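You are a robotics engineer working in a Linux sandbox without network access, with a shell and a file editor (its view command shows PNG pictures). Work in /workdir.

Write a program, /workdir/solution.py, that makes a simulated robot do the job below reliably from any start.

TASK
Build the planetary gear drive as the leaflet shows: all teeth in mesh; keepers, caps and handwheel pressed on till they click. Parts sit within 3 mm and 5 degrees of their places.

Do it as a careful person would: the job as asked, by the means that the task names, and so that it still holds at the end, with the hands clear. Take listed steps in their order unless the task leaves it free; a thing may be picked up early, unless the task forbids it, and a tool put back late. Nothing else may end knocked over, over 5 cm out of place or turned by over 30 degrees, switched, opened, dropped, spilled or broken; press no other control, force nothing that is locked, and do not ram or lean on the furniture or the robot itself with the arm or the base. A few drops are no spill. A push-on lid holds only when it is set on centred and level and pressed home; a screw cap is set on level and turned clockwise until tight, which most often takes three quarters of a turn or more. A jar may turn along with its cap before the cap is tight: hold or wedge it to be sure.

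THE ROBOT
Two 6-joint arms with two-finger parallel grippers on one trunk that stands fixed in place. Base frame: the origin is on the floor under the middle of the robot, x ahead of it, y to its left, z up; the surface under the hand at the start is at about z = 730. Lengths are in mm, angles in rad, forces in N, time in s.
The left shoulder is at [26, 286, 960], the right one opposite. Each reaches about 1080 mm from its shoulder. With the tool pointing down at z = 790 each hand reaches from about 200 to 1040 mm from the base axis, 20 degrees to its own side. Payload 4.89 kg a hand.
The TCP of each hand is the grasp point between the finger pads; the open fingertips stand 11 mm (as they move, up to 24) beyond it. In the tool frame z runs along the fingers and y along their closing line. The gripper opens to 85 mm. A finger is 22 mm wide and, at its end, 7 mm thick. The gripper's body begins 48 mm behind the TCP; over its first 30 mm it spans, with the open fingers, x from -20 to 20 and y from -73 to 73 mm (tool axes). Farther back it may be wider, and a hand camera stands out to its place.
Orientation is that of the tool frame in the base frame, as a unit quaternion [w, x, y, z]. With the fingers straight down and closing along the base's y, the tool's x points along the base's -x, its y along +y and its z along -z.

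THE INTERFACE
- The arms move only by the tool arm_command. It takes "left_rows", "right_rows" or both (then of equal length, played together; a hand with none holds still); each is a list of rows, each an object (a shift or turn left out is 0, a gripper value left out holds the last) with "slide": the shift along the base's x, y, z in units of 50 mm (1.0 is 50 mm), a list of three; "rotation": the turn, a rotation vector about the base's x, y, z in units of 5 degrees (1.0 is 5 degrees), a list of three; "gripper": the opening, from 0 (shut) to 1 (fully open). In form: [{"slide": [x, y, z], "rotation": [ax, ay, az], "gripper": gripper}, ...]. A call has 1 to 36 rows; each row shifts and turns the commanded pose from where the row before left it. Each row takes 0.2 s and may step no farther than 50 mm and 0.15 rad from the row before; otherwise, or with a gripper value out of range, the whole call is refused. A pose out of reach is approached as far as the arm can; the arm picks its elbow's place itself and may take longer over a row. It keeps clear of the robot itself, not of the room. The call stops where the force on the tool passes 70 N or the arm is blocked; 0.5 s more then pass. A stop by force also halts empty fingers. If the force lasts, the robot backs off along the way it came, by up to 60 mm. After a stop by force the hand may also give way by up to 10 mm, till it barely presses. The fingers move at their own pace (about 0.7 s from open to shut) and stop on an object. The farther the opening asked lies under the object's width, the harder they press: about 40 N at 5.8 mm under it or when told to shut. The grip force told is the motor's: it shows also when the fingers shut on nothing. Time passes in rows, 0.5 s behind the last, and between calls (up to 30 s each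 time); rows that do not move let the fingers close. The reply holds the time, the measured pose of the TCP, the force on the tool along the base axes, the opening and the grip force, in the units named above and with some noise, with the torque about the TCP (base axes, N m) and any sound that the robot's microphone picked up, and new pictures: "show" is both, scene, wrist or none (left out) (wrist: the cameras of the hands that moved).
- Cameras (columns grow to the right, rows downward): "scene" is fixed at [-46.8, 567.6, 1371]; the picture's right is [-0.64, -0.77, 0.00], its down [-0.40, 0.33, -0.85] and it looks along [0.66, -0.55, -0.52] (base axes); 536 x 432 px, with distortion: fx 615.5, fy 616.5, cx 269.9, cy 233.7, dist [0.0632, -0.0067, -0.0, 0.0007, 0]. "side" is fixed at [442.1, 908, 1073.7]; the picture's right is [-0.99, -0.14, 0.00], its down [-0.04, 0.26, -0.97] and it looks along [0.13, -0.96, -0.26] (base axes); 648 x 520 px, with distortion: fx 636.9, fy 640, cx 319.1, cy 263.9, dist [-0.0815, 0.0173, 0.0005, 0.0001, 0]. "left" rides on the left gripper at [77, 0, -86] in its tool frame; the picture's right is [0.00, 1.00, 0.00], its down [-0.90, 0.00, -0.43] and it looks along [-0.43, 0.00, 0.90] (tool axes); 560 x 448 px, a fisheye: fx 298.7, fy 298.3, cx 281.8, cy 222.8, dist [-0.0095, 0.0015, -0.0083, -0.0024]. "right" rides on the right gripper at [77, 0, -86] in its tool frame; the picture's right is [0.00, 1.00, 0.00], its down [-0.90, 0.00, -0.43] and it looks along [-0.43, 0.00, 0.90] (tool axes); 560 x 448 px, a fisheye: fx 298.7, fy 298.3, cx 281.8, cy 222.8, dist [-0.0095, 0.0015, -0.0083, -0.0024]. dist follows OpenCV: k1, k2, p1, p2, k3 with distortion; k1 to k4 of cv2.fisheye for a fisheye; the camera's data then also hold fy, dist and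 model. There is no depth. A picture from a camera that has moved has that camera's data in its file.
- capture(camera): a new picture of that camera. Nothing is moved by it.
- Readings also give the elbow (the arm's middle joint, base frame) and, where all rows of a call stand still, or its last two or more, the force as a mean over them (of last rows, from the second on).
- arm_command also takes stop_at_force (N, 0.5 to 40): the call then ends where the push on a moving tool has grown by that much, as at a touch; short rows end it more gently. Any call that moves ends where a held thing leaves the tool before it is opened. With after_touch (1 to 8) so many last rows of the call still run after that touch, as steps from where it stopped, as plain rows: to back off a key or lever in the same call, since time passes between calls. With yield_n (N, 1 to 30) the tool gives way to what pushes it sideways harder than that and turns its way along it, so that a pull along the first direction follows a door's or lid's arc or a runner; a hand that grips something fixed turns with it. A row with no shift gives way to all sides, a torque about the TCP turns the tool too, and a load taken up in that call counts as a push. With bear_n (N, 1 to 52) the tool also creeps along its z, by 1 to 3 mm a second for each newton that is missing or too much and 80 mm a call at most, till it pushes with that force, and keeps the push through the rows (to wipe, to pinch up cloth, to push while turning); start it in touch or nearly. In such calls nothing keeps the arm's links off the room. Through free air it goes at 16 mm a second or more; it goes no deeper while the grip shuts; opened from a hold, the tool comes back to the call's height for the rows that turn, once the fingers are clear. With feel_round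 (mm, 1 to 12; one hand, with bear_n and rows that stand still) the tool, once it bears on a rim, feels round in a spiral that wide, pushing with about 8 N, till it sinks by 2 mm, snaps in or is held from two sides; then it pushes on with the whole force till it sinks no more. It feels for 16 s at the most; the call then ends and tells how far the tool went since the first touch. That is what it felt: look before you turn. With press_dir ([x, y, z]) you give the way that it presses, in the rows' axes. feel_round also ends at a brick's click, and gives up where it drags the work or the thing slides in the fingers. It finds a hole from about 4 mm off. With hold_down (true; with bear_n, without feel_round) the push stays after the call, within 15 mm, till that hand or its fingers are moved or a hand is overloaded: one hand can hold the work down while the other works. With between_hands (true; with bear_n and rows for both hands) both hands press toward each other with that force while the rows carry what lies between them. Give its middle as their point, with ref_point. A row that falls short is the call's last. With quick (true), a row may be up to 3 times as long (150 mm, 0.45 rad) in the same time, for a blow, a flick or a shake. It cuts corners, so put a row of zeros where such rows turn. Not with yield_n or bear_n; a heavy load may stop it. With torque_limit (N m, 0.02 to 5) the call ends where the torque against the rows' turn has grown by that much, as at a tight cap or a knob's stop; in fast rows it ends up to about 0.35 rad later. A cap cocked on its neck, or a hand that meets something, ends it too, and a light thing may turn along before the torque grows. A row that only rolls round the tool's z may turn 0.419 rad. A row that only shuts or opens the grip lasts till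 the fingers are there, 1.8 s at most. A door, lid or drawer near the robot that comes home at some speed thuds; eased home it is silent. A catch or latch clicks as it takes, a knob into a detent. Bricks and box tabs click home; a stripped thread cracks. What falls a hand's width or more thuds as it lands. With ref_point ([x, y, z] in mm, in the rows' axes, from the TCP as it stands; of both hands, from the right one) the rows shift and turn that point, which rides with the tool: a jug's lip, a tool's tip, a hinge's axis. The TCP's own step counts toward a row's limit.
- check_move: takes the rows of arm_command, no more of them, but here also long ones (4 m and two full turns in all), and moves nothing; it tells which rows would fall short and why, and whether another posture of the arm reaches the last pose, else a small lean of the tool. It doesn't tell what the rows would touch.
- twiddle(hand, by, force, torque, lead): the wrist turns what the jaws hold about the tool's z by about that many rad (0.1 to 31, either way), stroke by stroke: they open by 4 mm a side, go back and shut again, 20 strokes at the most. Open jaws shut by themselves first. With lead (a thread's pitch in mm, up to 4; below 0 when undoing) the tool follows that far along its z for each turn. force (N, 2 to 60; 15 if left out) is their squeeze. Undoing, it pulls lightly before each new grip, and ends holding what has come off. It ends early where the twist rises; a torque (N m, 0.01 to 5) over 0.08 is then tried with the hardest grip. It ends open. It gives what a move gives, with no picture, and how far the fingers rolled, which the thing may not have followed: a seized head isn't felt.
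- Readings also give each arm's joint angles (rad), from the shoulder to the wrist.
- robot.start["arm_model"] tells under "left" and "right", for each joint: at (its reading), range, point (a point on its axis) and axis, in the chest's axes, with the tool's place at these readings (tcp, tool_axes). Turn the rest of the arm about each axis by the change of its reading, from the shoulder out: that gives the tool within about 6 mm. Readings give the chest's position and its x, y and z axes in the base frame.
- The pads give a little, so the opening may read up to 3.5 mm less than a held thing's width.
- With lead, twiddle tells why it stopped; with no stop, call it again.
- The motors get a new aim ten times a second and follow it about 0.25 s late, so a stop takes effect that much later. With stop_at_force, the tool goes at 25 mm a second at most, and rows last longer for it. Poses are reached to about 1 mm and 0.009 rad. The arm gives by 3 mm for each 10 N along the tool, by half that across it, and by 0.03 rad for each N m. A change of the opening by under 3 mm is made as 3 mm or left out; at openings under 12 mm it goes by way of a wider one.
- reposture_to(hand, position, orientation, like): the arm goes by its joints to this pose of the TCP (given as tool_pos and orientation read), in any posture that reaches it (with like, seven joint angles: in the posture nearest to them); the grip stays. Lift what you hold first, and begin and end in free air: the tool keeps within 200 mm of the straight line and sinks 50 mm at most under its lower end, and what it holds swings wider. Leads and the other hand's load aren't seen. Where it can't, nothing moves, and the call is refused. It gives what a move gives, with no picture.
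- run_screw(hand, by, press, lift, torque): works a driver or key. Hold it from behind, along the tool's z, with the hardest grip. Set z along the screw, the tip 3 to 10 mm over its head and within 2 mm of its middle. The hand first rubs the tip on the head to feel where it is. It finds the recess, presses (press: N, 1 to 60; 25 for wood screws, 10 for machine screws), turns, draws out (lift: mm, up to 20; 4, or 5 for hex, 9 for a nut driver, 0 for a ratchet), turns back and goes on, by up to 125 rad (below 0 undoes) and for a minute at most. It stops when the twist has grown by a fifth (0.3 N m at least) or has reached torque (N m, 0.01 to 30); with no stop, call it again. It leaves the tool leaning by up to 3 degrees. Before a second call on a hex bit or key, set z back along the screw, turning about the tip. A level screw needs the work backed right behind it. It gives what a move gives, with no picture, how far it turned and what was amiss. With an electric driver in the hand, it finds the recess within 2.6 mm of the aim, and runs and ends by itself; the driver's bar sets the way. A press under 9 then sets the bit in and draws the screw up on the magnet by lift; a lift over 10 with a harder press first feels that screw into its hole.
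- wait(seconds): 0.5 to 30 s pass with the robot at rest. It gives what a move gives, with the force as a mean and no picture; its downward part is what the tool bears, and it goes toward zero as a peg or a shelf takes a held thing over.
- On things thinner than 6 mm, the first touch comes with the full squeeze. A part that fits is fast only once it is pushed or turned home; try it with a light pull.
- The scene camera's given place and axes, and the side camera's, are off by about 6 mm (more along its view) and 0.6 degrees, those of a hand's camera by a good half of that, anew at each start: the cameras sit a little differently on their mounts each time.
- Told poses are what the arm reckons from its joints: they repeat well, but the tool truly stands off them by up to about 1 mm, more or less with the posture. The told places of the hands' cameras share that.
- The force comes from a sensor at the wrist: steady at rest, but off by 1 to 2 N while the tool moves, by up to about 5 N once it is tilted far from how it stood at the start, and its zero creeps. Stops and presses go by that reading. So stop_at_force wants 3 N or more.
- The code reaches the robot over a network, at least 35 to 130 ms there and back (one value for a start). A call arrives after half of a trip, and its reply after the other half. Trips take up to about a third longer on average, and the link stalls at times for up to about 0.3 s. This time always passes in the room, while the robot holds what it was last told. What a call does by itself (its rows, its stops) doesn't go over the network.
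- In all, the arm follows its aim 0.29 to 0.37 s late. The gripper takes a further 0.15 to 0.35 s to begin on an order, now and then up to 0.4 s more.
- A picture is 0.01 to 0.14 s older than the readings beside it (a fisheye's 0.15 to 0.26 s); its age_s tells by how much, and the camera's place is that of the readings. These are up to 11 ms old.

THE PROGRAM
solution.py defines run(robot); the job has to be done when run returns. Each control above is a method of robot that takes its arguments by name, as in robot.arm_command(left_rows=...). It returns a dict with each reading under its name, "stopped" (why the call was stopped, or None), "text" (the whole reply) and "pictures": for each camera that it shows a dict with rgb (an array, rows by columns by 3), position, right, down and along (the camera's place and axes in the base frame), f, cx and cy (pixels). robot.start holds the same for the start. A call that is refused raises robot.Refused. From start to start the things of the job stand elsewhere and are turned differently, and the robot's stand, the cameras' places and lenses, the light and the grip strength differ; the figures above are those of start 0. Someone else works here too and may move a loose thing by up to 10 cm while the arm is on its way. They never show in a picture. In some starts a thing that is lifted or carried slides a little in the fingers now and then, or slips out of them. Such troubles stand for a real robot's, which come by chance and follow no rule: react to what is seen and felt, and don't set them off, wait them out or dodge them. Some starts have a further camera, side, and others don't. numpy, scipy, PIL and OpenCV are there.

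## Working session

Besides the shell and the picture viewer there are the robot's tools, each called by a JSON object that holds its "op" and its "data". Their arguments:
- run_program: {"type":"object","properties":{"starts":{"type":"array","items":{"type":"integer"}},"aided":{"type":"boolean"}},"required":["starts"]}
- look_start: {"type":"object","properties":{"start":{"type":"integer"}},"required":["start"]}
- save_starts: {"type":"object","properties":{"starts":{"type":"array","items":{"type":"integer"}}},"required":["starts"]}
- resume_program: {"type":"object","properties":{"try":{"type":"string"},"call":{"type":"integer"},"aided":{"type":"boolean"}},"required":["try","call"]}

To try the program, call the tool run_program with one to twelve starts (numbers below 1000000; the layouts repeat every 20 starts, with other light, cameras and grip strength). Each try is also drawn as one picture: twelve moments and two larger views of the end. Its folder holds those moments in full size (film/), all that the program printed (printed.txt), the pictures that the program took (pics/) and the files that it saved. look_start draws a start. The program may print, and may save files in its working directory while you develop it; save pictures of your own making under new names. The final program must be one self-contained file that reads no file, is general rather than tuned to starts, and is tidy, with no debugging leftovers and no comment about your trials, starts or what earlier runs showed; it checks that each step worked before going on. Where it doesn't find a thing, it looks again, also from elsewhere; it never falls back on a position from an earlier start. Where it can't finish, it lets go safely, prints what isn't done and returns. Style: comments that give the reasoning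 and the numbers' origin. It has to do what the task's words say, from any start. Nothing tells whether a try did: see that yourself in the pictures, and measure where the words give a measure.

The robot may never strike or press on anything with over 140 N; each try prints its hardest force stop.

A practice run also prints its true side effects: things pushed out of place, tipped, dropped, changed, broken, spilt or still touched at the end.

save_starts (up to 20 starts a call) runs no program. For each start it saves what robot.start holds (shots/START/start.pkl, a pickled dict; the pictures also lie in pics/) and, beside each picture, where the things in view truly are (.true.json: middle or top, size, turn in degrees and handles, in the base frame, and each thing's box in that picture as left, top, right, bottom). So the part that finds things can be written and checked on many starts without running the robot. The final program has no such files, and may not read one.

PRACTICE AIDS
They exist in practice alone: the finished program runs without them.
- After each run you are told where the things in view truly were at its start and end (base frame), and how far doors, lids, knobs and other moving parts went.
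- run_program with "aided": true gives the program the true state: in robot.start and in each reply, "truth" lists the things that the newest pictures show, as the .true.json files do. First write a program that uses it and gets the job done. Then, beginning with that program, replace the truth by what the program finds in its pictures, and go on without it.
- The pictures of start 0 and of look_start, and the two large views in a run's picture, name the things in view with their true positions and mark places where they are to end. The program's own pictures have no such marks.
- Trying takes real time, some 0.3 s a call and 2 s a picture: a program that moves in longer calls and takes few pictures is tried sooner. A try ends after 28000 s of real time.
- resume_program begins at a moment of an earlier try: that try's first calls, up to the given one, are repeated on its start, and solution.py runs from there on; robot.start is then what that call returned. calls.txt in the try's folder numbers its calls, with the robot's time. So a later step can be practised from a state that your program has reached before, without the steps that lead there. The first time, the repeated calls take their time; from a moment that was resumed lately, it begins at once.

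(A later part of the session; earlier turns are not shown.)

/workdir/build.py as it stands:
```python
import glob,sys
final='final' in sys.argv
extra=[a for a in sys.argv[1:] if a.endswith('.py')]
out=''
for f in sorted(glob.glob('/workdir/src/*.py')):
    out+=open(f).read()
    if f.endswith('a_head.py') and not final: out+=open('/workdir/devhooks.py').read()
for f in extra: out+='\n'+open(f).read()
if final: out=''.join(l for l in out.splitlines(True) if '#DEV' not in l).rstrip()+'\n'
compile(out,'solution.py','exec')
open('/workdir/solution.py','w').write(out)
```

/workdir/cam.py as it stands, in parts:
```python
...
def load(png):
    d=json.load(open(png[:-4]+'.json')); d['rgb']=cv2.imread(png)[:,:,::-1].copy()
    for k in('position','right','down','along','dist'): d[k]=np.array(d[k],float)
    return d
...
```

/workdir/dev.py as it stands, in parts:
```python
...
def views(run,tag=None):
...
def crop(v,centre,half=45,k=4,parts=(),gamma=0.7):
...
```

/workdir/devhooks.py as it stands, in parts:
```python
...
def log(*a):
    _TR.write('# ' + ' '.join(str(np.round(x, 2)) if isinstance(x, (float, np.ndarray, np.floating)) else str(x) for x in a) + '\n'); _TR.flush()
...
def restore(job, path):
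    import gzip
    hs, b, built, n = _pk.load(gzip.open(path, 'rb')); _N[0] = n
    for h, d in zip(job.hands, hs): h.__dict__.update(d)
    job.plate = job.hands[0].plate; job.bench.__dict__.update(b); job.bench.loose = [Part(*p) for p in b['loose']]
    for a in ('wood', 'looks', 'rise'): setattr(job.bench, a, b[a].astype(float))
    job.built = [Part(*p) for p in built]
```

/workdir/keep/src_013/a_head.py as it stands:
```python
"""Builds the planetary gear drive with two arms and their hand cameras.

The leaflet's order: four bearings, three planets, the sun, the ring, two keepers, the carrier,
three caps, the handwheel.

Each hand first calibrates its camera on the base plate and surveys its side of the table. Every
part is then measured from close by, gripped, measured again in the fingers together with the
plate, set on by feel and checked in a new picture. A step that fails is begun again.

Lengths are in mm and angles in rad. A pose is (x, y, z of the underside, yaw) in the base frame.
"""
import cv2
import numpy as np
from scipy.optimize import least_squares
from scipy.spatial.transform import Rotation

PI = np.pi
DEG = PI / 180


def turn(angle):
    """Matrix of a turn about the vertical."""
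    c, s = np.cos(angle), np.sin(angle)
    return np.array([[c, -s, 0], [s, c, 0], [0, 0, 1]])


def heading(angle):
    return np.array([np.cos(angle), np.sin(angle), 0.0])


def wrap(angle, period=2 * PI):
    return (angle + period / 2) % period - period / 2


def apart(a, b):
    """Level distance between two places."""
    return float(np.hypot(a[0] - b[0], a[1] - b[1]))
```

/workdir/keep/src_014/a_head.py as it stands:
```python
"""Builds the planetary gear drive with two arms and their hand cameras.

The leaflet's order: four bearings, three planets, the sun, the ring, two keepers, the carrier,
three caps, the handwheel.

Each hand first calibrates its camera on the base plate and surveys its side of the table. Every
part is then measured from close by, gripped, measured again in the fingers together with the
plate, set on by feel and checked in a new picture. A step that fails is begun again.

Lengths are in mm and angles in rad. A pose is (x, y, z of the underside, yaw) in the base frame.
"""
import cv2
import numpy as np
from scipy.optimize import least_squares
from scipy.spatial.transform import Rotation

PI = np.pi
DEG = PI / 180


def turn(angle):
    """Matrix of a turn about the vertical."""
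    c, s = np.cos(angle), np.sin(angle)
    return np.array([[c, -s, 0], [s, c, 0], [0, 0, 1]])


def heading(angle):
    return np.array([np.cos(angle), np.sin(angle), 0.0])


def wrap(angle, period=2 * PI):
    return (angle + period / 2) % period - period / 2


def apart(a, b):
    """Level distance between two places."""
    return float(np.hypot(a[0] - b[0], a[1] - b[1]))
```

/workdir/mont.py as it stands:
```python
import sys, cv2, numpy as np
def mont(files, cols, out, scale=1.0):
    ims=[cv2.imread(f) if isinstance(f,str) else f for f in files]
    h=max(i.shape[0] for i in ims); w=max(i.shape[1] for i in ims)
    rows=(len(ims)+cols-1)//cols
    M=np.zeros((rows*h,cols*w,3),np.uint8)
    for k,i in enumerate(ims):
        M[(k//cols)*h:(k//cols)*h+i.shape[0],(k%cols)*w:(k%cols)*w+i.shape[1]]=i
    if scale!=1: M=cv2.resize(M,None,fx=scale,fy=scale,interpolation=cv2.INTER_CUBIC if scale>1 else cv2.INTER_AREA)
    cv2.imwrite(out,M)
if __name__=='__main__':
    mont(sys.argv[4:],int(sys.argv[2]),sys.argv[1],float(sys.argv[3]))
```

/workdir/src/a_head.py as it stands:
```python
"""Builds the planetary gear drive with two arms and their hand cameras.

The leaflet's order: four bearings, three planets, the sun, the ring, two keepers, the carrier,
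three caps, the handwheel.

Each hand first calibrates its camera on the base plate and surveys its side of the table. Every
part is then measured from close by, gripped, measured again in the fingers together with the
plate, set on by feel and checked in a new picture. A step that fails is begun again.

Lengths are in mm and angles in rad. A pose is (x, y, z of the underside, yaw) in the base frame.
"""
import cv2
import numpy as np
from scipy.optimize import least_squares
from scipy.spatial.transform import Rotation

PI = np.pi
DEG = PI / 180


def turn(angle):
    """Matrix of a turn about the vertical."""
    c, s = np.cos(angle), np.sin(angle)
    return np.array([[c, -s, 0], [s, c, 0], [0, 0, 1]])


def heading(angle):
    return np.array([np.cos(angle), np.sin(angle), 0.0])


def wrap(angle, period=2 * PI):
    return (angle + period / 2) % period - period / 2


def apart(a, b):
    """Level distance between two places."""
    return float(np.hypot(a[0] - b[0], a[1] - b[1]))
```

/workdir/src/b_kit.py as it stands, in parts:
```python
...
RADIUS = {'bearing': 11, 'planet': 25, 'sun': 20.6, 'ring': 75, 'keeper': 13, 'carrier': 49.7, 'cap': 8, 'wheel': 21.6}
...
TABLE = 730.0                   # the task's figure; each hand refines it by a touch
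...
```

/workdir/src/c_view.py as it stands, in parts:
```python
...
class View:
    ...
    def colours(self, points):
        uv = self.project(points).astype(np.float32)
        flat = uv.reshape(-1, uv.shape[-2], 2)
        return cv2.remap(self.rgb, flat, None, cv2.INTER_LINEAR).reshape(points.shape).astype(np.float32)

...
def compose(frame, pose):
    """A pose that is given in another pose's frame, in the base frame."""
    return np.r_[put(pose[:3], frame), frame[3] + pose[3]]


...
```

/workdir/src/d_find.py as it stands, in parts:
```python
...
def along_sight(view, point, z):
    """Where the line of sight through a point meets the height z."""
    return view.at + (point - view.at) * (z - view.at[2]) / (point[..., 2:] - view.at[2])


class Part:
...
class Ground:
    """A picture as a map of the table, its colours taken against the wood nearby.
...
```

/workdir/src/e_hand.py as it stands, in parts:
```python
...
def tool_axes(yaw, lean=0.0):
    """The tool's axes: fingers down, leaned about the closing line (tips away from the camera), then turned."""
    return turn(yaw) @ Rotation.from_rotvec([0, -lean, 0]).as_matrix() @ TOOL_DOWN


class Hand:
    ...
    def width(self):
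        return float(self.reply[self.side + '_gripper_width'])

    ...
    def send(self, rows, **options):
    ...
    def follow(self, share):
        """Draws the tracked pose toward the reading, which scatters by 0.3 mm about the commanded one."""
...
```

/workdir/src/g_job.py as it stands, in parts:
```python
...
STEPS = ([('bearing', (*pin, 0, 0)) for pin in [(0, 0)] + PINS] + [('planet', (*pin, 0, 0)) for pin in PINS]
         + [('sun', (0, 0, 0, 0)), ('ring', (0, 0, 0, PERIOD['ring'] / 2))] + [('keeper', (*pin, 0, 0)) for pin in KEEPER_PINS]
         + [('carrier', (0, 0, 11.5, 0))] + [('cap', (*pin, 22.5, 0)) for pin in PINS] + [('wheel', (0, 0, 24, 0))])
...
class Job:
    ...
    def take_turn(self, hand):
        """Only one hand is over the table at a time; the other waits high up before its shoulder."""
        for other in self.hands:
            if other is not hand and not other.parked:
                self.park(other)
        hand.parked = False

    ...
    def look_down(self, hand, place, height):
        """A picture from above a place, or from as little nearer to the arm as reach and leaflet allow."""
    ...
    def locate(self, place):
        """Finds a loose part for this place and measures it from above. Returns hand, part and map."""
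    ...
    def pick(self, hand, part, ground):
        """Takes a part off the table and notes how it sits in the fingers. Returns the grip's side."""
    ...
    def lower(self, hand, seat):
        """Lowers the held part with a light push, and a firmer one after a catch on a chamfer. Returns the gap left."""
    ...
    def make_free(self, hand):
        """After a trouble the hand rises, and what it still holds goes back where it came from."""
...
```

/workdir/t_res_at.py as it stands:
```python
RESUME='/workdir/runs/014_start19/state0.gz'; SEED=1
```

View /workdir/v/a.png

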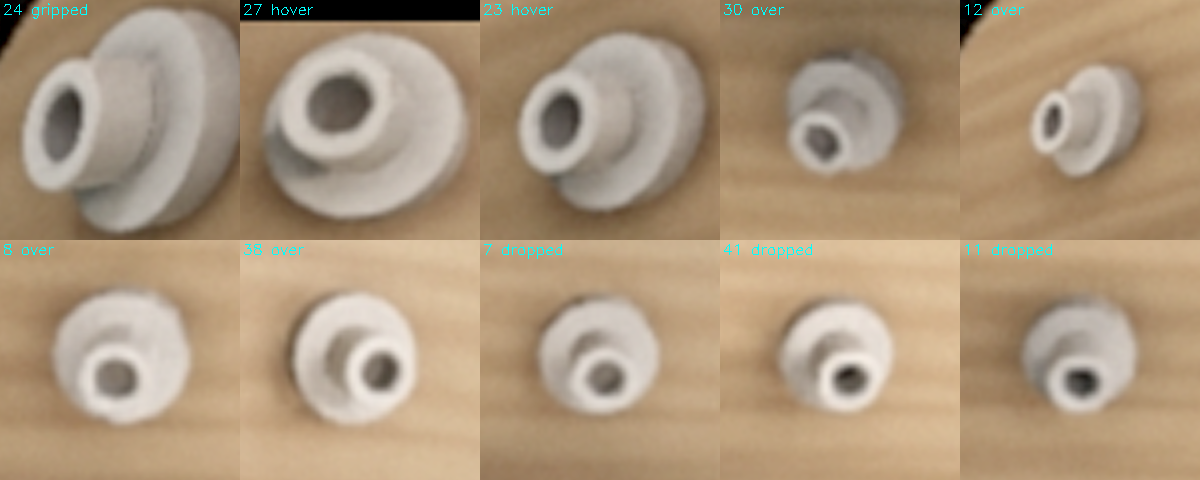

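```bash
cd /workdir && cat > t_reach.py <<'E'
def run(robot):
    job = Job(robot); restore(job, RESUME)
    hand = job.hands[1]
    job.take_turn(hand)
    def rows_to(poses):
        rows, pos, axes = [], hand.pos, hand.axes
        for p, yaw, lean in poses:
            a = tool_axes(yaw * DEG, lean * DEG)
            rows.append({'slide': ((p - pos) / 50).tolist(), 'rotation': (Rotation.from_matrix(a @ axes.T).as_rotvec() / (5 * DEG)).tolist()})
            pos, axes = p, a
        return rows
    first = True
    for yaw, lean in ((0, 60), (45, 60), (-45, 60), (0, -30), (90, -30), (-90, -30), (90, 60), (-90, 60)):
        print('yaw', yaw, 'lean', lean)
        for x in (350, 450, 550, 650, 750, 850):
            out = []
            for y in (-450, -300, -150, 0, 100):
                p = np.array([x, y, 755.0])
                r = robot.check_move(right_rows=rows_to([(p + [0, 0, 80], yaw, 0), (p + [0, 0, 80], yaw, lean), (p, yaw, lean)]))
                if first: print(r['text'], list(r)); first = False
                out.append(r['text'])
            log(yaw, lean, x, out)
            print(x, ['X' if 'short' in o and 'no row' not in o.lower() else '.' for o in out])
E
python3 build.py t_reach.py t_res_at.py
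```

```text
(no output)
```

{"op": "resume_program", "data": {"try": "014_start19", "call": 62}}

```text
start 19: the program ran to its end; ended at 127 s after 240 calls; force stops 0; side effects: none; picture: runs/016_start19/film.png
truly, at the start (base frame, mm): ball bearing middle [320.0, -299.0, 735.0], turned 49.0 degrees; ball bearing middle [719.0, -105.0, 735.0], turned -159.0 degrees; ball bearing middle [548.0, -361.0, 735.0], turned -131.0 degrees; ball bearing middle [585.0, -221.0, 735.0], turned 49.0 degrees; planet gear middle [513.0, 343.0, 736.0], turned -37.0 degrees; planet gear middle [307.0, 86.0, 736.0], turned -37.0 degrees; planet gear middle [398.0, -55.0, 736.0], turned -40.0 degrees; sun gear middle [469.0, 213.0, 747.0], turned 47.0 degrees; ring gear middle [703.0, 208.0, 736.0], turned -83.0 degrees; planet carrier middle [727.0, -319.0, 735.0], turned 64.0 degrees; pin cap middle [714.0, -205.0, 736.0], turned 92.0 degrees; pin cap middle [683.0, 12.0, 736.0], turned 167.0 degrees; pin cap middle [491.0, -182.0, 736.0], turned 111.0 degrees; ribbed handwheel middle [542.0, -298.0, 738.0], turned 174.0 degrees; ring keeper middle [752.0, -40.0, 740.0], turned -102.0 degrees; ring keeper middle [458.0, -270.0, 740.0], turned 133.0 degrees
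truly, at the end (base frame, mm): ball bearing middle [320.0, -299.0, 735.0], turned 49.0 degrees; ball bearing middle [719.0, -105.0, 735.0], turned -159.0 degrees; ball bearing middle [548.0, -361.0, 735.0], turned -131.0 degrees; ball bearing middle [585.0, -221.0, 735.0], turned 49.0 degrees; planet gear middle [513.0, 343.0, 736.0], turned -37.0 degrees; planet gear middle [307.0, 86.0, 736.0], turned -37.0 degrees; planet gear middle [398.0, -55.0, 736.0], turned -40.0 degrees; sun gear middle [469.0, 213.0, 747.0], turned 47.0 degrees; ring gear middle [703.0, 208.0, 736.0], turned -83.0 degrees; planet carrier middle [727.0, -319.0, 735.0], turned 64.0 degrees; pin cap middle [714.0, -205.0, 736.0], turned 92.0 degrees; pin cap middle [683.0, 12.0, 736.0], turned 167.0 degrees; pin cap middle [491.0, -182.0, 736.0], turned 111.0 degrees; ribbed handwheel middle [542.0, -298.0, 738.0], turned 174.0 degrees; ring keeper middle [752.0, -40.0, 740.0], turned -102.0 degrees; ring keeper middle [458.0, -270.0, 740.0], turned 133.0 degrees
yaw 0 lean 60
right hand would fall short: row 2, 3 (row 2: the arm would meet the robot's body; short by 0.0 mm and 0.89 rad; no clear posture reaches the last pose from here; it does with the tool turned by [0.192, 0.367, 0.314] rad about the base axes) ['stopped', 'text', 'right hand would fall short', 'pictures']
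350 ['X', 'X', 'X', 'X', 'X']
450 ['X', 'X', 'X', 'X', 'X']
550 ['X', '.', '.', '.', '.']
650 ['.', '.', '.', '.', '.']
750 ['.', '.', '.', '.', '.']
850 ['.', '.', '.', '.', 'X']
yaw 45 lean 60
350 ['X', 'X', 'X', 'X', 'X']
450 ['.', 'X', '.', '.', '.']
550 ['.', '.', '.', '.', '.']
650 ['.', '.', '.', '.', '.']
750 ['.', '.', '.', '.', '.']
850 ['.', '.', '.', '.', 'X']
yaw -45 lean 60
350 ['X', 'X', '.', '.', 'X']
450 ['.', '.', '.', '.', '.']
550 ['.', '.', 'X', '.', '.']
650 ['.', '.', '.', 'X', '.']
750 ['.', '.', '.', 'X', 'X']
850 ['.', '.', '.', 'X', 'X']
yaw 0 lean -30
350 ['.', '.', '.', '.', '.']
450 ['.', '.', '.', '.', '.']
550 ['.', '.', '.', '.', '.']
650 ['.', '.', '.', '.', '.']
750 ['.', '.', '.', '.', 'X']
850 ['.', 'X', 'X', 'X', 'X']
yaw 90 lean -30
350 ['.', '.', '.', '.', '.']
450 ['.', '.', '.', '.', '.']
550 ['.', '.', '.', '.', '.']
650 ['.', '.', '.', '.', '.']
750 ['.', '.', '.', '.', 'X']
850 ['.', '.', '.', 'X', 'X']
yaw -90 lean -30
350 ['.', '.', '.', '.', '.']
450 ['.', '.', '.', '.', '.']
550 ['.', '.', '.', '.', '.']
650 ['.', '.', '.', '.', '.']
750 ['.', '.', '.', '.', '.']
850 ['.', '.', '.', '.', 'X']
yaw 90 lean 60
350 ['.', '.', '.', '.', '.']
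450 ['.', '.', '.', '.', '.']
550 ['.', '.', '.', '.', '.']
650 ['.', '.', '.', '.', '.']
750 ['.', '.', '.', '.', '.']
850 ['.', '.', '.', '.', 'X']
yaw -90 lean 60
350 ['.', '.', '.', '.', '.']
450 ['.', '.', '.', '.', '.']
550 ['.', '.', '.', '.', '.']
650 ['.', '.', '.', '.', 'X']
750 ['.', '.', '.', 'X', 'X']
850 ['.', '.', 'X', 'X', 'X']
```

```bash
cd /workdir && python3 - <<'E'
import re
for l in open('runs/016_start19/trace.txt'):
    if re.match(r'# (-45|0|45) 60 (450|550|650)',l):
        h,rest=l.split('[',1)
        print(h,[re.sub(r'.*\(row','',x)[:90] if 'row' in x else x[:30] for x in eval('['+rest)])
E
python3 - <<'E'
import pickle
d=pickle.load(open('/workdir/shots/0/start.pkl','rb'))
print(d['arm_model']['right'])
E
```

```text
# 0 60 450  [" 2: the arm would meet the robot's body; short by 0.0 mm and 0.541 rad; another posture of", " 2: the arm would meet the robot's body; short by 0.0 mm and 0.314 rad; no clear posture r", " 3: the arm would meet the robot's body; short by 60.0 mm and 0.0 rad; no clear posture re", " 3: the arm would meet the robot's body; short by 50.0 mm and 0.0 rad; no clear posture re", " 3: the arm would meet the robot's body; short by 41.0 mm and 0.0 rad; no clear posture re"]
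# 0 60 550  [" 3: the arm would meet the robot's body; short by 39.0 mm and 0.0 rad; no clear posture re", 'every row is in reach', 'every row is in reach', 'every row is in reach', 'every row is in reach']
# 0 60 650  ['every row is in reach', 'every row is in reach', 'every row is in reach', 'every row is in reach', 'every row is in reach']
# 45 60 450  ['every row is in reach', " 2: the arm would meet the robot's body; short by 0.0 mm and 0.349 rad; no clear posture r", 'every row is in reach', 'every row is in reach', 'every row is in reach']
# 45 60 550  ['every row is in reach', 'every row is in reach', 'every row is in reach', 'every row is in reach', 'every row is in reach']
# 45 60 650  ['every row is in reach', 'every row is in reach', 'every row is in reach', 'every row is in reach', 'every row is in reach']
# -45 60 450  ['every row is in reach', 'every row is in reach', 'every row is in reach', 'every row is in reach', 'every row is in reach']
# -45 60 550  ['every row is in reach', 'every row is in reach', " 3: the arm would meet the robot's body; short by 79.0 mm and 0.035 rad; no clear posture ", 'every row is in reach', 'every row is in reach']
# -45 60 650  ['every row is in reach', 'every row is in reach', 'every row is in reach', " 3: the arm would meet the robot's body; short by 79.0 mm and 0.035 rad; no clear posture ", 'every row is in reach']
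{'at': [-0.16441, 0.0103, 0.0, 1.89595, 1.9059, 1.57115, -0.16441], 'range': [[-2.96706, 2.96706], [-1.65806, 1.95477], [0.0, 0.0], [0.03491, 2.86234], [-1.15192, 4.76475], [-2.96706, 2.96706], [-3.05433, 3.05433]], 'point': [[60.0, -420.0, 0.0], [82.6, -283.9, 0.0], [82.6, -283.9, 0.0], [65.4, -413.8, 425.0], [430.6, -474.4, 296.0], [451.4, -349.1, 296.0], [550.0, -365.5, 195.9]], 'axis': [[0.0, 0.0, 1.0], [0.1636, 0.9865, 0.0], [0.0, 0.0, 0.0], [0.1636, 0.9865, 0.0], [-0.1636, -0.9865, 0.0], [-0.9865, 0.1636, 0.0003], [-0.0003, -0.0004, -1.0]], 'slides': [False, False, False, False, False, False, False], 'tcp': [550.0, -365.5, 53.9], 'tool_axes': [[-1.0, -0.0001, 0.0003], [-0.0001, 1.0, -0.0004], [-0.0003, -0.0004, -1.0]]}
```

```bash
cd /workdir && cat > t_drop.py <<'E'
ROUND = ((0, 0), (-20, 130), (-125, 0), (-20, -130))
def drop_on_the_way(hand, target, before):
    """Development only: carries toward the target and opens the fingers on the way."""
    way = np.r_[target[:2] - hand.pos[:2], 0]; n = max(int(np.ceil(np.linalg.norm(way) / 40)), 1)
    rows = [{'slide': (way / n / 50).tolist()} for _ in range(n)] + [{'slide': [0, 0, 0]}] * 3
    rows[max(n - before, 0)] = dict(rows[max(n - before, 0)], gripper=min((hand.width() + 14) / 85, 1))
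    hand.send(rows); hand.send([{'slide': [0, 0, 0]}] * 4); hand.follow(1)

def run(robot):
    job = Job(robot); restore(job, RESUME)
    rng = np.random.default_rng(SEED)
    todo = [p for k in KINDS for p in job.bench.loose if p.kind == k]
    for p in todo:
        try:
            job.bench.loose = [p]
            place = Part(p.kind, (0, 0, 0, 0))
            hand, part, ground = job.locate(place)
            job.pick(hand, part, ground)
            target = job.plate[:3] + np.r_[rng.uniform(-40, 40, 2), 0]
            drop_on_the_way(hand, target, int(rng.integers(1, 3)))
            hand.load = None
            TAG[0] = 'round'
            log('DROPPED', p.kind, 'built', len(job.built))
            for o in ROUND: job.look_down(hand, job.plate[:2] + o, 190)
        except (Trouble, GiveUp) as t:
            print(p.kind, t); job.make_free(hand)
E
grep -E "STEP (1|7|8|9|12) " runs/014_start2[0-4]/trace.txt | tr '\n' ' '
echo "RESUME='/workdir/runs/014_start20/state1.gz'; SEED=1; KINDS=['bearing','planet','cap','keeper']" > t_res_at.py; python3 build.py t_drop.py t_res_at.py
```

```text
runs/014_start20/trace.txt:# STEP 1 after call 80 runs/014_start20/trace.txt:# STEP 7 after call 185 runs/014_start20/trace.txt:# STEP 8 after call 201 runs/014_start20/trace.txt:# STEP 9 after call 217 runs/014_start20/trace.txt:# STEP 12 after call 270 runs/014_start21/trace.txt:# STEP 1 after call 78 runs/014_start21/trace.txt:# STEP 7 after call 192 runs/014_start21/trace.txt:# STEP 8 after call 208 runs/014_start21/trace.txt:# STEP 9 after call 224 runs/014_start21/trace.txt:# STEP 12 after call 280 runs/014_start22/trace.txt:# STEP 1 after call 78 runs/014_start22/trace.txt:# STEP 7 after call 179 runs/014_start22/trace.txt:# STEP 8 after call 200 runs/014_start22/trace.txt:#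 STEP 9 after call 216 runs/014_start22/trace.txt:# STEP 12 after call 269 runs/014_start23/trace.txt:# STEP 1 after call 79 runs/014_start23/trace.txt:# STEP 7 after call 181 runs/014_start23/trace.txt:# STEP 8 after call 198 runs/014_start23/trace.txt:# STEP 9 after call 214 runs/014_start23/trace.txt:# STEP 12 after call 267 runs/014_start24/trace.txt:# STEP 1 after call 78 runs/014_start24/trace.txt:# STEP 7 after call 177 runs/014_start24/trace.txt:# STEP 8 after call 198 runs/014_start24/trace.txt:# STEP 9 after call 214 runs/014_start24/trace.txt:# STEP 12 after call 268 
```

{"op": "resume_program", "data": {"try": "014_start20", "call": 80, "aided": true}}

```text
start 20: the program ran to its end; ended at 525 s after 218 calls; force stops 0; side effects: none; picture: runs/017_start20/film.png
truly, at the start (base frame, mm): ball bearing middle [614.0, 181.0, 735.0], turned 120.0 degrees; ball bearing middle [763.0, -56.0, 735.0], turned -80.0 degrees; ball bearing middle [479.0, 104.0, 735.0], turned -42.0 degrees; ball bearing middle [447.0, -228.0, 735.0], turned -120.0 degrees; planet gear middle [589.0, -167.0, 736.0], turned 30.0 degrees; planet gear middle [793.0, 72.0, 736.0], turned 77.0 degrees; planet gear middle [716.0, 351.0, 736.0], turned 88.0 degrees; sun gear middle [503.0, 266.0, 747.0], turned 26.0 degrees; ring gear middle [743.0, 214.0, 736.0], turned -100.0 degrees; planet carrier middle [719.0, -325.0, 735.0], turned -110.0 degrees; pin cap middle [515.0, 40.0, 736.0], turned -169.0 degrees; pin cap middle [473.0, 13.0, 736.0], turned -160.0 degrees; pin cap middle [766.0, -233.0, 736.0], turned 82.0 degrees; ribbed handwheel middle [752.0, -167.0, 738.0], turned -95.0 degrees; ring keeper middle [620.0, -332.0, 740.0], turned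 -124.0 degrees; ring keeper middle [815.0, -216.0, 740.0], turned 174.0 degrees
truly, at the end (base frame, mm): ball bearing middle [694.0, -59.0, 749.0], turned 15.0 degrees; ball bearing middle [621.0, 37.0, 754.0], turned -84.0 degrees; ball bearing middle [626.0, 10.0, 743.0], turned -42.0 degrees; ball bearing middle [623.0, 40.0, 743.0], turned -121.0 degrees; planet gear middle [654.0, -63.0, 744.0], turned 50.0 degrees; planet gear middle [661.0, -19.0, 755.0], turned 65.0 degrees; planet gear middle [636.0, -8.0, 752.0], turned 86.0 degrees; sun gear middle [503.0, 266.0, 747.0], turned 26.0 degrees; ring gear middle [743.0, 214.0, 736.0], turned -100.0 degrees; planet carrier middle [719.0, -325.0, 735.0], turned -110.0 degrees; pin cap middle [633.0, -6.0, 766.0], turned -152.0 degrees; pin cap middle [584.0, -6.0, 744.0], turned -159.0 degrees; pin cap middle [611.0, -44.0, 744.0], turned 68.0 degrees; ribbed handwheel middle [752.0, -167.0, 738.0], turned -95.0 degrees; ring keeper middle [665.0, 33.0, 748.0], turned -123.0 degrees; ring keeper middle [720.0, 38.0, 741.0], turned 139.0 degrees
```

```bash
cd /workdir && echo "RESUME='/workdir/runs/014_start21/state7.gz'; SEED=2; KINDS=['sun','keeper','cap','wheel','carrier','ring']" > t_res_at.py; python3 build.py t_drop.py t_res_at.py
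```

```text
(no output)
```

{"op": "resume_program", "data": {"try": "014_start21", "call": 192, "aided": true}}

```text
start 21: the program ran to its end; ended at 682 s after 175 calls; force stops 0; side effects: none; picture: runs/018_start21/film.png
truly, at the start (base frame, mm): ball bearing middle [513.0, -186.0, 735.0], turned -128.0 degrees; ball bearing middle [664.0, -240.0, 735.0], turned 57.0 degrees; ball bearing middle [474.0, -284.0, 735.0], turned -63.0 degrees; ball bearing middle [410.0, -217.0, 735.0], turned 85.0 degrees; planet gear middle [294.0, 194.0, 736.0], turned -163.0 degrees; planet gear middle [333.0, 102.0, 736.0], turned 97.0 degrees; planet gear middle [510.0, 167.0, 736.0], turned 71.0 degrees; sun gear middle [656.0, 159.0, 747.0], turned -122.0 degrees; ring gear middle [691.0, 322.0, 736.0], turned -101.0 degrees; planet carrier middle [729.0, -58.0, 735.0], turned 179.0 degrees; pin cap middle [536.0, -269.0, 736.0], turned 118.0 degrees; pin cap middle [803.0, -250.0, 736.0], turned -54.0 degrees; pin cap middle [415.0, 112.0, 736.0], turned -138.0 degrees; ribbed handwheel middle [601.0, -151.0, 738.0], turned -119.0 degrees; ring keeper middle [594.0, -280.0, 740.0], turned 64.0 degrees; ring keeper middle [447.0, -17.0, 740.0], turned -142.0 degrees
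truly, at the end (base frame, mm): ball bearing middle [556.0, -25.0, 743.0], turned -146.0 degrees; ball bearing middle [555.0, 45.0, 743.0], turned 48.0 degrees; ball bearing middle [576.0, 10.0, 743.0], turned -63.0 degrees; ball bearing middle [616.0, 10.0, 743.0], turned 83.0 degrees; planet gear middle [616.0, 10.0, 744.0], turned -171.0 degrees; planet gear middle [555.0, -25.0, 744.0], turned 123.0 degrees; planet gear middle [555.0, 45.0, 744.0], turned 25.0 degrees; sun gear middle [559.0, 7.0, 767.0], turned -111.0 degrees; ring gear middle [586.0, 125.0, 754.0], turned -102.0 degrees; planet carrier middle [641.0, -42.0, 746.0], turned 178.0 degrees; pin cap middle [429.0, -324.0, 738.0], turned 72.0 degrees; pin cap middle [609.0, -26.0, 744.0], turned -70.0 degrees; pin cap middle [543.0, 30.0, 756.0], turned -145.0 degrees; ribbed handwheel middle [594.0, 41.0, 758.0], turned -133.0 degrees; ring keeper middle [555.0, -60.0, 749.0], turned 7.0 degrees; ring keeper middle [457.0, -131.0, 740.0], turned 70.0 degrees
```

```bash
cd /workdir && echo "RESUME='/workdir/runs/014_start22/state9.gz'; SEED=3; KINDS=['keeper','cap','carrier','wheel']" > t_res_at.py; python3 build.py t_drop.py t_res_at.py
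```

```text
(no output)
```

{"op": "resume_program", "data": {"try": "014_start22", "call": 216, "aided": true}}

```text
start 22: the program ran to its end; ended at 664 s after 136 calls; force stops 0; side effects: none; picture: runs/019_start22/film.png
truly, at the start (base frame, mm): ball bearing middle [781.0, -62.0, 735.0], turned 33.0 degrees; ball bearing middle [772.0, -13.0, 735.0], turned -8.0 degrees; ball bearing middle [604.0, -222.0, 735.0], turned -132.0 degrees; ball bearing middle [636.0, -140.0, 735.0], turned -150.0 degrees; planet gear middle [387.0, 35.0, 736.0], turned -47.0 degrees; planet gear middle [442.0, -135.0, 736.0], turned -80.0 degrees; planet gear middle [575.0, 211.0, 736.0], turned 47.0 degrees; sun gear middle [316.0, 117.0, 747.0], turned 136.0 degrees; ring gear middle [766.0, 225.0, 736.0], turned -90.0 degrees; planet carrier middle [785.0, 91.0, 735.0], turned -6.0 degrees; pin cap middle [469.0, -359.0, 736.0], turned -159.0 degrees; pin cap middle [680.0, -146.0, 736.0], turned 34.0 degrees; pin cap middle [508.0, -230.0, 736.0], turned -72.0 degrees; ribbed handwheel middle [770.0, -167.0, 738.0], turned 171.0 degrees; ring keeper middle [691.0, -189.0, 740.0], turned 69.0 degrees; ring keeper middle [761.0, -241.0, 740.0], turned 93.0 degrees
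truly, at the end (base frame, mm): ball bearing middle [605.0, -25.0, 743.0], turned 42.0 degrees; ball bearing middle [605.0, 45.0, 743.0], turned -18.0 degrees; ball bearing middle [666.0, 10.0, 743.0], turned -131.0 degrees; ball bearing middle [626.0, 11.0, 743.0], turned -149.0 degrees; planet gear middle [606.0, 45.0, 744.0], turned -73.0 degrees; planet gear middle [667.0, 11.0, 744.0], turned -73.0 degrees; planet gear middle [606.0, -25.0, 744.0], turned 71.0 degrees; sun gear middle [626.0, 11.0, 755.0], turned 150.0 degrees; ring gear middle [626.0, 10.0, 744.0], turned -112.0 degrees; planet carrier middle [681.0, 49.0, 753.0], turned -7.0 degrees; pin cap middle [636.0, -26.0, 754.0], turned -82.0 degrees; pin cap middle [625.0, -11.0, 758.0], turned -39.0 degrees; pin cap middle [591.0, 12.0, 746.0], turned 115.0 degrees; ribbed handwheel middle [670.0, -16.0, 763.0], turned 170.0 degrees; ring keeper middle [577.0, 4.0, 754.0], turned 8.0 degrees; ring keeper middle [652.0, -26.0, 748.0], turned -95.0 degrees
```

```bash
cd /workdir && echo "RESUME='/workdir/runs/014_start23/state12.gz'; SEED=4; KINDS=['cap','wheel']" > t_res_at.py; python3 build.py t_drop.py t_res_at.py
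```

```text
(no output)
```

{"op": "resume_program", "data": {"try": "014_start23", "call": 267, "aided": true}}

```text
start 23: the program ran to its end; ended at 639 s after 76 calls; force stops 0; side effects: none; picture: runs/020_start23/film.png
truly, at the start (base frame, mm): ball bearing middle [614.0, 175.0, 735.0], turned -1.0 degrees; ball bearing middle [656.0, -128.0, 735.0], turned -48.0 degrees; ball bearing middle [492.0, -117.0, 735.0], turned 101.0 degrees; ball bearing middle [450.0, -179.0, 735.0], turned -157.0 degrees; planet gear middle [451.0, -36.0, 736.0], turned -47.0 degrees; planet gear middle [504.0, 247.0, 736.0], turned 107.0 degrees; planet gear middle [591.0, 285.0, 736.0], turned 126.0 degrees; sun gear middle [387.0, 89.0, 747.0], turned 99.0 degrees; ring gear middle [732.0, 252.0, 736.0], turned -94.0 degrees; planet carrier middle [787.0, -83.0, 735.0], turned -180.0 degrees; pin cap middle [550.0, -196.0, 736.0], turned 50.0 degrees; pin cap middle [727.0, -229.0, 736.0], turned -17.0 degrees; pin cap middle [706.0, -273.0, 736.0], turned 7.0 degrees; ribbed handwheel middle [802.0, -211.0, 738.0], turned -86.0 degrees; ring keeper middle [452.0, 53.0, 740.0], turned -110.0 degrees; ring keeper middle [639.0, -211.0, 740.0], turned 21.0 degrees
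truly, at the end (base frame, mm): ball bearing middle [606.0, 45.0, 743.0], turned -15.0 degrees; ball bearing middle [666.0, 10.0, 743.0], turned -49.0 degrees; ball bearing middle [625.0, 10.0, 743.0], turned 100.0 degrees; ball bearing middle [606.0, -25.0, 743.0], turned -147.0 degrees; planet gear middle [606.0, -25.0, 744.0], turned -23.0 degrees; planet gear middle [666.0, 11.0, 744.0], turned 95.0 degrees; planet gear middle [606.0, 45.0, 744.0], turned 94.0 degrees; sun gear middle [625.0, 10.0, 755.0], turned 91.0 degrees; ring gear middle [627.0, 10.0, 744.0], turned -121.0 degrees; planet carrier middle [621.0, 1.0, 754.0], turned 150.0 degrees; pin cap middle [577.0, 13.0, 744.0], turned 153.0 degrees; pin cap middle [781.0, -189.0, 738.0], turned -54.0 degrees; pin cap middle [639.0, -43.0, 746.0], turned 56.0 degrees; ribbed handwheel middle [655.0, -19.0, 757.0], turned -96.0 degrees; ring keeper middle [625.0, 93.0, 749.0], turned -110.0 degrees; ring keeper middle [626.0, -73.0, 749.0], turned 22.0 degrees
```

```bash
cd /workdir && python3 - <<'E'
from dev import *
ims=[]
for r in ('017_start20','018_start21','019_start22','020_start23'):
    V=views(r,'round'); v=V[-4]
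    ims.append(crop(v,v.info['plate'],half=190,k=1.4 if 0 else 1,gamma=0.8))
    ims[-1]=cv2.resize(ims[-1],None,fx=1.5,fy=1.5,interpolation=cv2.INTER_CUBIC)
    print(r,[(t['name'].split()[-1],t['centre'],t['tilt']) for t in v.info['truth'] if t['tilt']])
mont(ims,2,'v/a.png')
E
```

```text
017_start20 [('bearing', [694.0, -59.0, 749.0], 90), ('gear', [661.0, -19.0, 755.0], 27), ('gear', [636.0, -8.0, 752.0], 19), ('cap', [633.0, -6.0, 766.0], 50), ('cap', [611.0, -44.0, 744.0], 180), ('keeper', [720.0, 38.0, 741.0], 65)]
018_start21 [('gear', [559.0, 7.0, 767.0], 4), ('gear', [586.0, 125.0, 754.0], 14), ('carrier', [641.0, -42.0, 746.0], 17), ('cap', [429.0, -324.0, 738.0], 90), ('handwheel', [594.0, 41.0, 758.0], 19), ('keeper', [555.0, -60.0, 749.0], 71), ('keeper', [457.0, -131.0, 740.0], 180)]
019_start22 [('carrier', [681.0, 49.0, 753.0], 4), ('cap', [636.0, -26.0, 754.0], 101), ('cap', [625.0, -11.0, 758.0], 119), ('cap', [591.0, 12.0, 746.0], 90), ('handwheel', [670.0, -16.0, 763.0], 16), ('keeper', [577.0, 4.0, 754.0], 134), ('keeper', [652.0, -26.0, 748.0], 180)]
020_start23 [('cap', [577.0, 13.0, 744.0], 180), ('cap', [781.0, -189.0, 738.0], 90), ('cap', [639.0, -43.0, 746.0], 90), ('handwheel', [655.0, -19.0, 757.0], 32)]
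```

View /workdir/v/a.png

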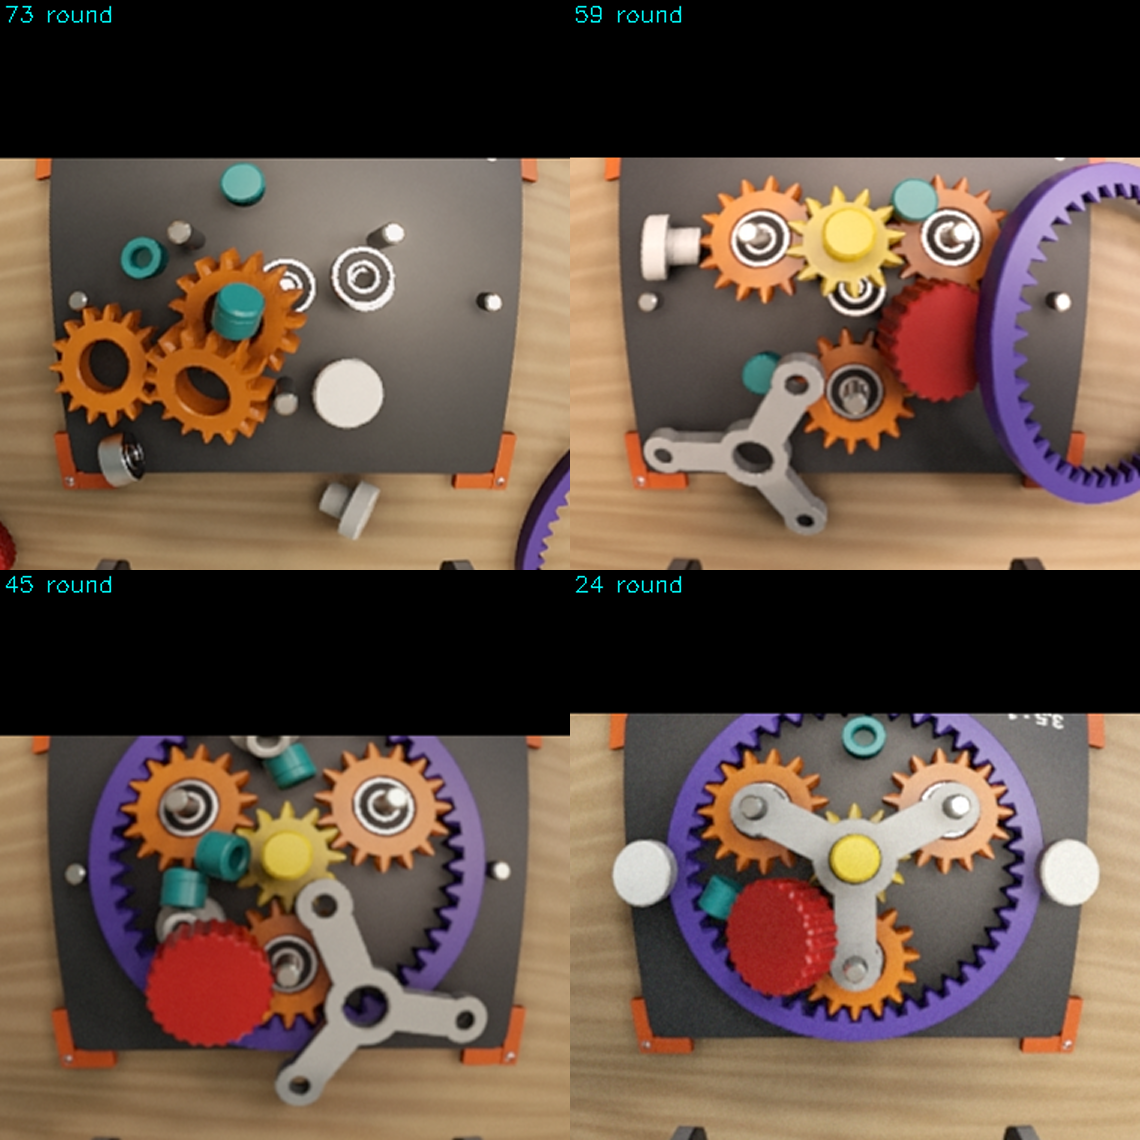

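```bash
cd /workdir && cat > t_cases.py <<'E'
from dev import *
import re
N={'ball bearing':'bearing','planet gear':'planet','sun gear':'sun','ring gear':'ring','planet carrier':'carrier','pin cap':'cap','ribbed handwheel':'wheel','ring keeper':'keeper'}
def cases(runs=('017_start20','018_start21','019_start22','020_start23')):
    out=[]
    for r in runs:
        V=views(r); R=[v for v in V if v.info['tag']=='round']
        D=[l.split() for l in open(f'/workdir/runs/{r}/trace.txt') if l.startswith('# DROPPED')]
        for i,d in enumerate(D):
            vs=R[4*i:4*i+4]; kind=d[2]; built=[Part(k,compose(vs[0].info['plate'],np.array(p,float))) for k,p in STEPS[:int(d[4])]]
            before=[np.array(t['centre']) for v in V if v.info['n']<vs[0].info['n'] for t in v.info['truth'] if N[t['name']]==kind]
            now={tuple(t['centre']):t for v in vs for t in v.info['truth'] if N[t['name']]==kind}
            new=[t for c,t in now.items() if min(np.linalg.norm(np.array(c)-b) for b in before)>4 and apart(c,vs[0].info['plate'])<140]
            if new: out.append(dict(run=r,kind=kind,views=vs,built=built,truth=new[0],plate=vs[0].info['plate']))
    return out
if __name__=='__main__':
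    ims=[]
    for c in cases():
        t=c['truth']; print(c['run'],c['kind'],t['centre'],t['tilt'],t['yaw'],t['size'])
        if c['kind'] not in sys.argv[1:]: continue
        for v in c['views']:
            g=Ground(v,c['plate']); p=along_sight(v,np.array(t['centre']),TABLE+12); k=np.round((p-g.points[0,0])[:2]/1.5).astype(int)
            h=int((RADIUS[c['kind']]+22)/1.5)
            L=np.pad(g.likeness[c['kind']]*g.shown,200)[k[0]+200-h:k[0]+200+h,k[1]+200-h:k[1]+200+h]
            C=np.pad(v.colours(g.points)*g.shown[...,None],((200,200),(200,200),(0,0)))[k[0]+200-h:k[0]+200+h,k[1]+200-h:k[1]+200+h]
            ims+=[cv2.resize(C[...,::-1].astype(np.uint8),(130,130)),cv2.resize(np.dstack([L*255]*3).astype(np.uint8),(130,130))]
    mont(ims,8,'v/a.png')
E
python3 t_cases.py bearing keeper carrier
```

```text
017_start20 bearing [623.0, 40.0, 743.0] 0 -121.0 [22.0, 22.0, 11.0]
017_start20 bearing [689.0, -60.0, 749.0] 90 -164.0 [22.0, 22.0, 11.0]
017_start20 bearing [621.0, 37.0, 754.0] 0 -84.0 [22.0, 22.0, 11.0]
017_start20 planet [635.0, -8.0, 751.0] 18 87.0 [50.0, 50.0, 12.0]
017_start20 planet [651.0, -47.0, 751.0] 17 52.0 [50.0, 50.0, 12.0]
017_start20 planet [653.0, -59.0, 744.0] 0 53.0 [50.0, 50.0, 12.0]
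017_start20 cap [611.0, -44.0, 744.0] 180 68.0 [16.0, 16.0, 13.0]
017_start20 cap [584.0, -6.0, 744.0] 0 -159.0 [16.0, 16.0, 13.0]
017_start20 cap [630.0, -3.0, 769.0] 69 -141.0 [16.0, 16.0, 13.0]
017_start20 keeper [665.0, 33.0, 748.0] 0 -123.0 [26.0, 26.0, 21.0]
017_start20 keeper [720.0, 38.0, 741.0] 65 139.0 [26.0, 26.0, 21.0]
018_start21 sun [559.0, 0.0, 767.0] 2 -114.0 [41.0, 41.0, 35.0]
018_start21 keeper [554.0, -61.0, 750.0] 71 7.0 [26.0, 26.0, 21.0]
018_start21 cap [544.0, 29.0, 756.0] 0 -145.0 [16.0, 16.0, 13.0]
018_start21 cap [612.0, -24.0, 744.0] 0 -61.0 [16.0, 16.0, 13.0]
018_start21 wheel [593.0, 41.0, 758.0] 26 -135.0 [44.0, 44.0, 16.0]
018_start21 carrier [641.0, -42.0, 746.0] 17 178.0 [89.0, 80.0, 11.0]
018_start21 ring [586.0, 125.0, 754.0] 14 -102.0 [150.0, 150.0, 12.0]
019_start22 keeper [577.0, 4.0, 754.0] 134 8.0 [26.0, 26.0, 21.0]
019_start22 keeper [652.0, -26.0, 748.0] 180 -95.0 [26.0, 26.0, 21.0]
019_start22 cap [625.0, -11.0, 758.0] 120 -34.0 [16.0, 16.0, 13.0]
019_start22 cap [637.0, -26.0, 754.0] 101 -82.0 [16.0, 16.0, 13.0]
019_start22 cap [591.0, 12.0, 746.0] 90 115.0 [16.0, 16.0, 13.0]
019_start22 carrier [681.0, 49.0, 753.0] 4 -7.0 [89.0, 80.0, 11.0]
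019_start22 wheel [670.0, -16.0, 763.0] 16 170.0 [44.0, 44.0, 16.0]
020_start23 cap [640.0, -43.0, 746.0] 90 54.0 [16.0, 16.0, 13.0]
020_start23 cap [577.0, 13.0, 744.0] 180 153.0 [16.0, 16.0, 13.0]
020_start23 wheel [655.0, -19.0, 757.0] 32 -96.0 [44.0, 44.0, 16.0]
```

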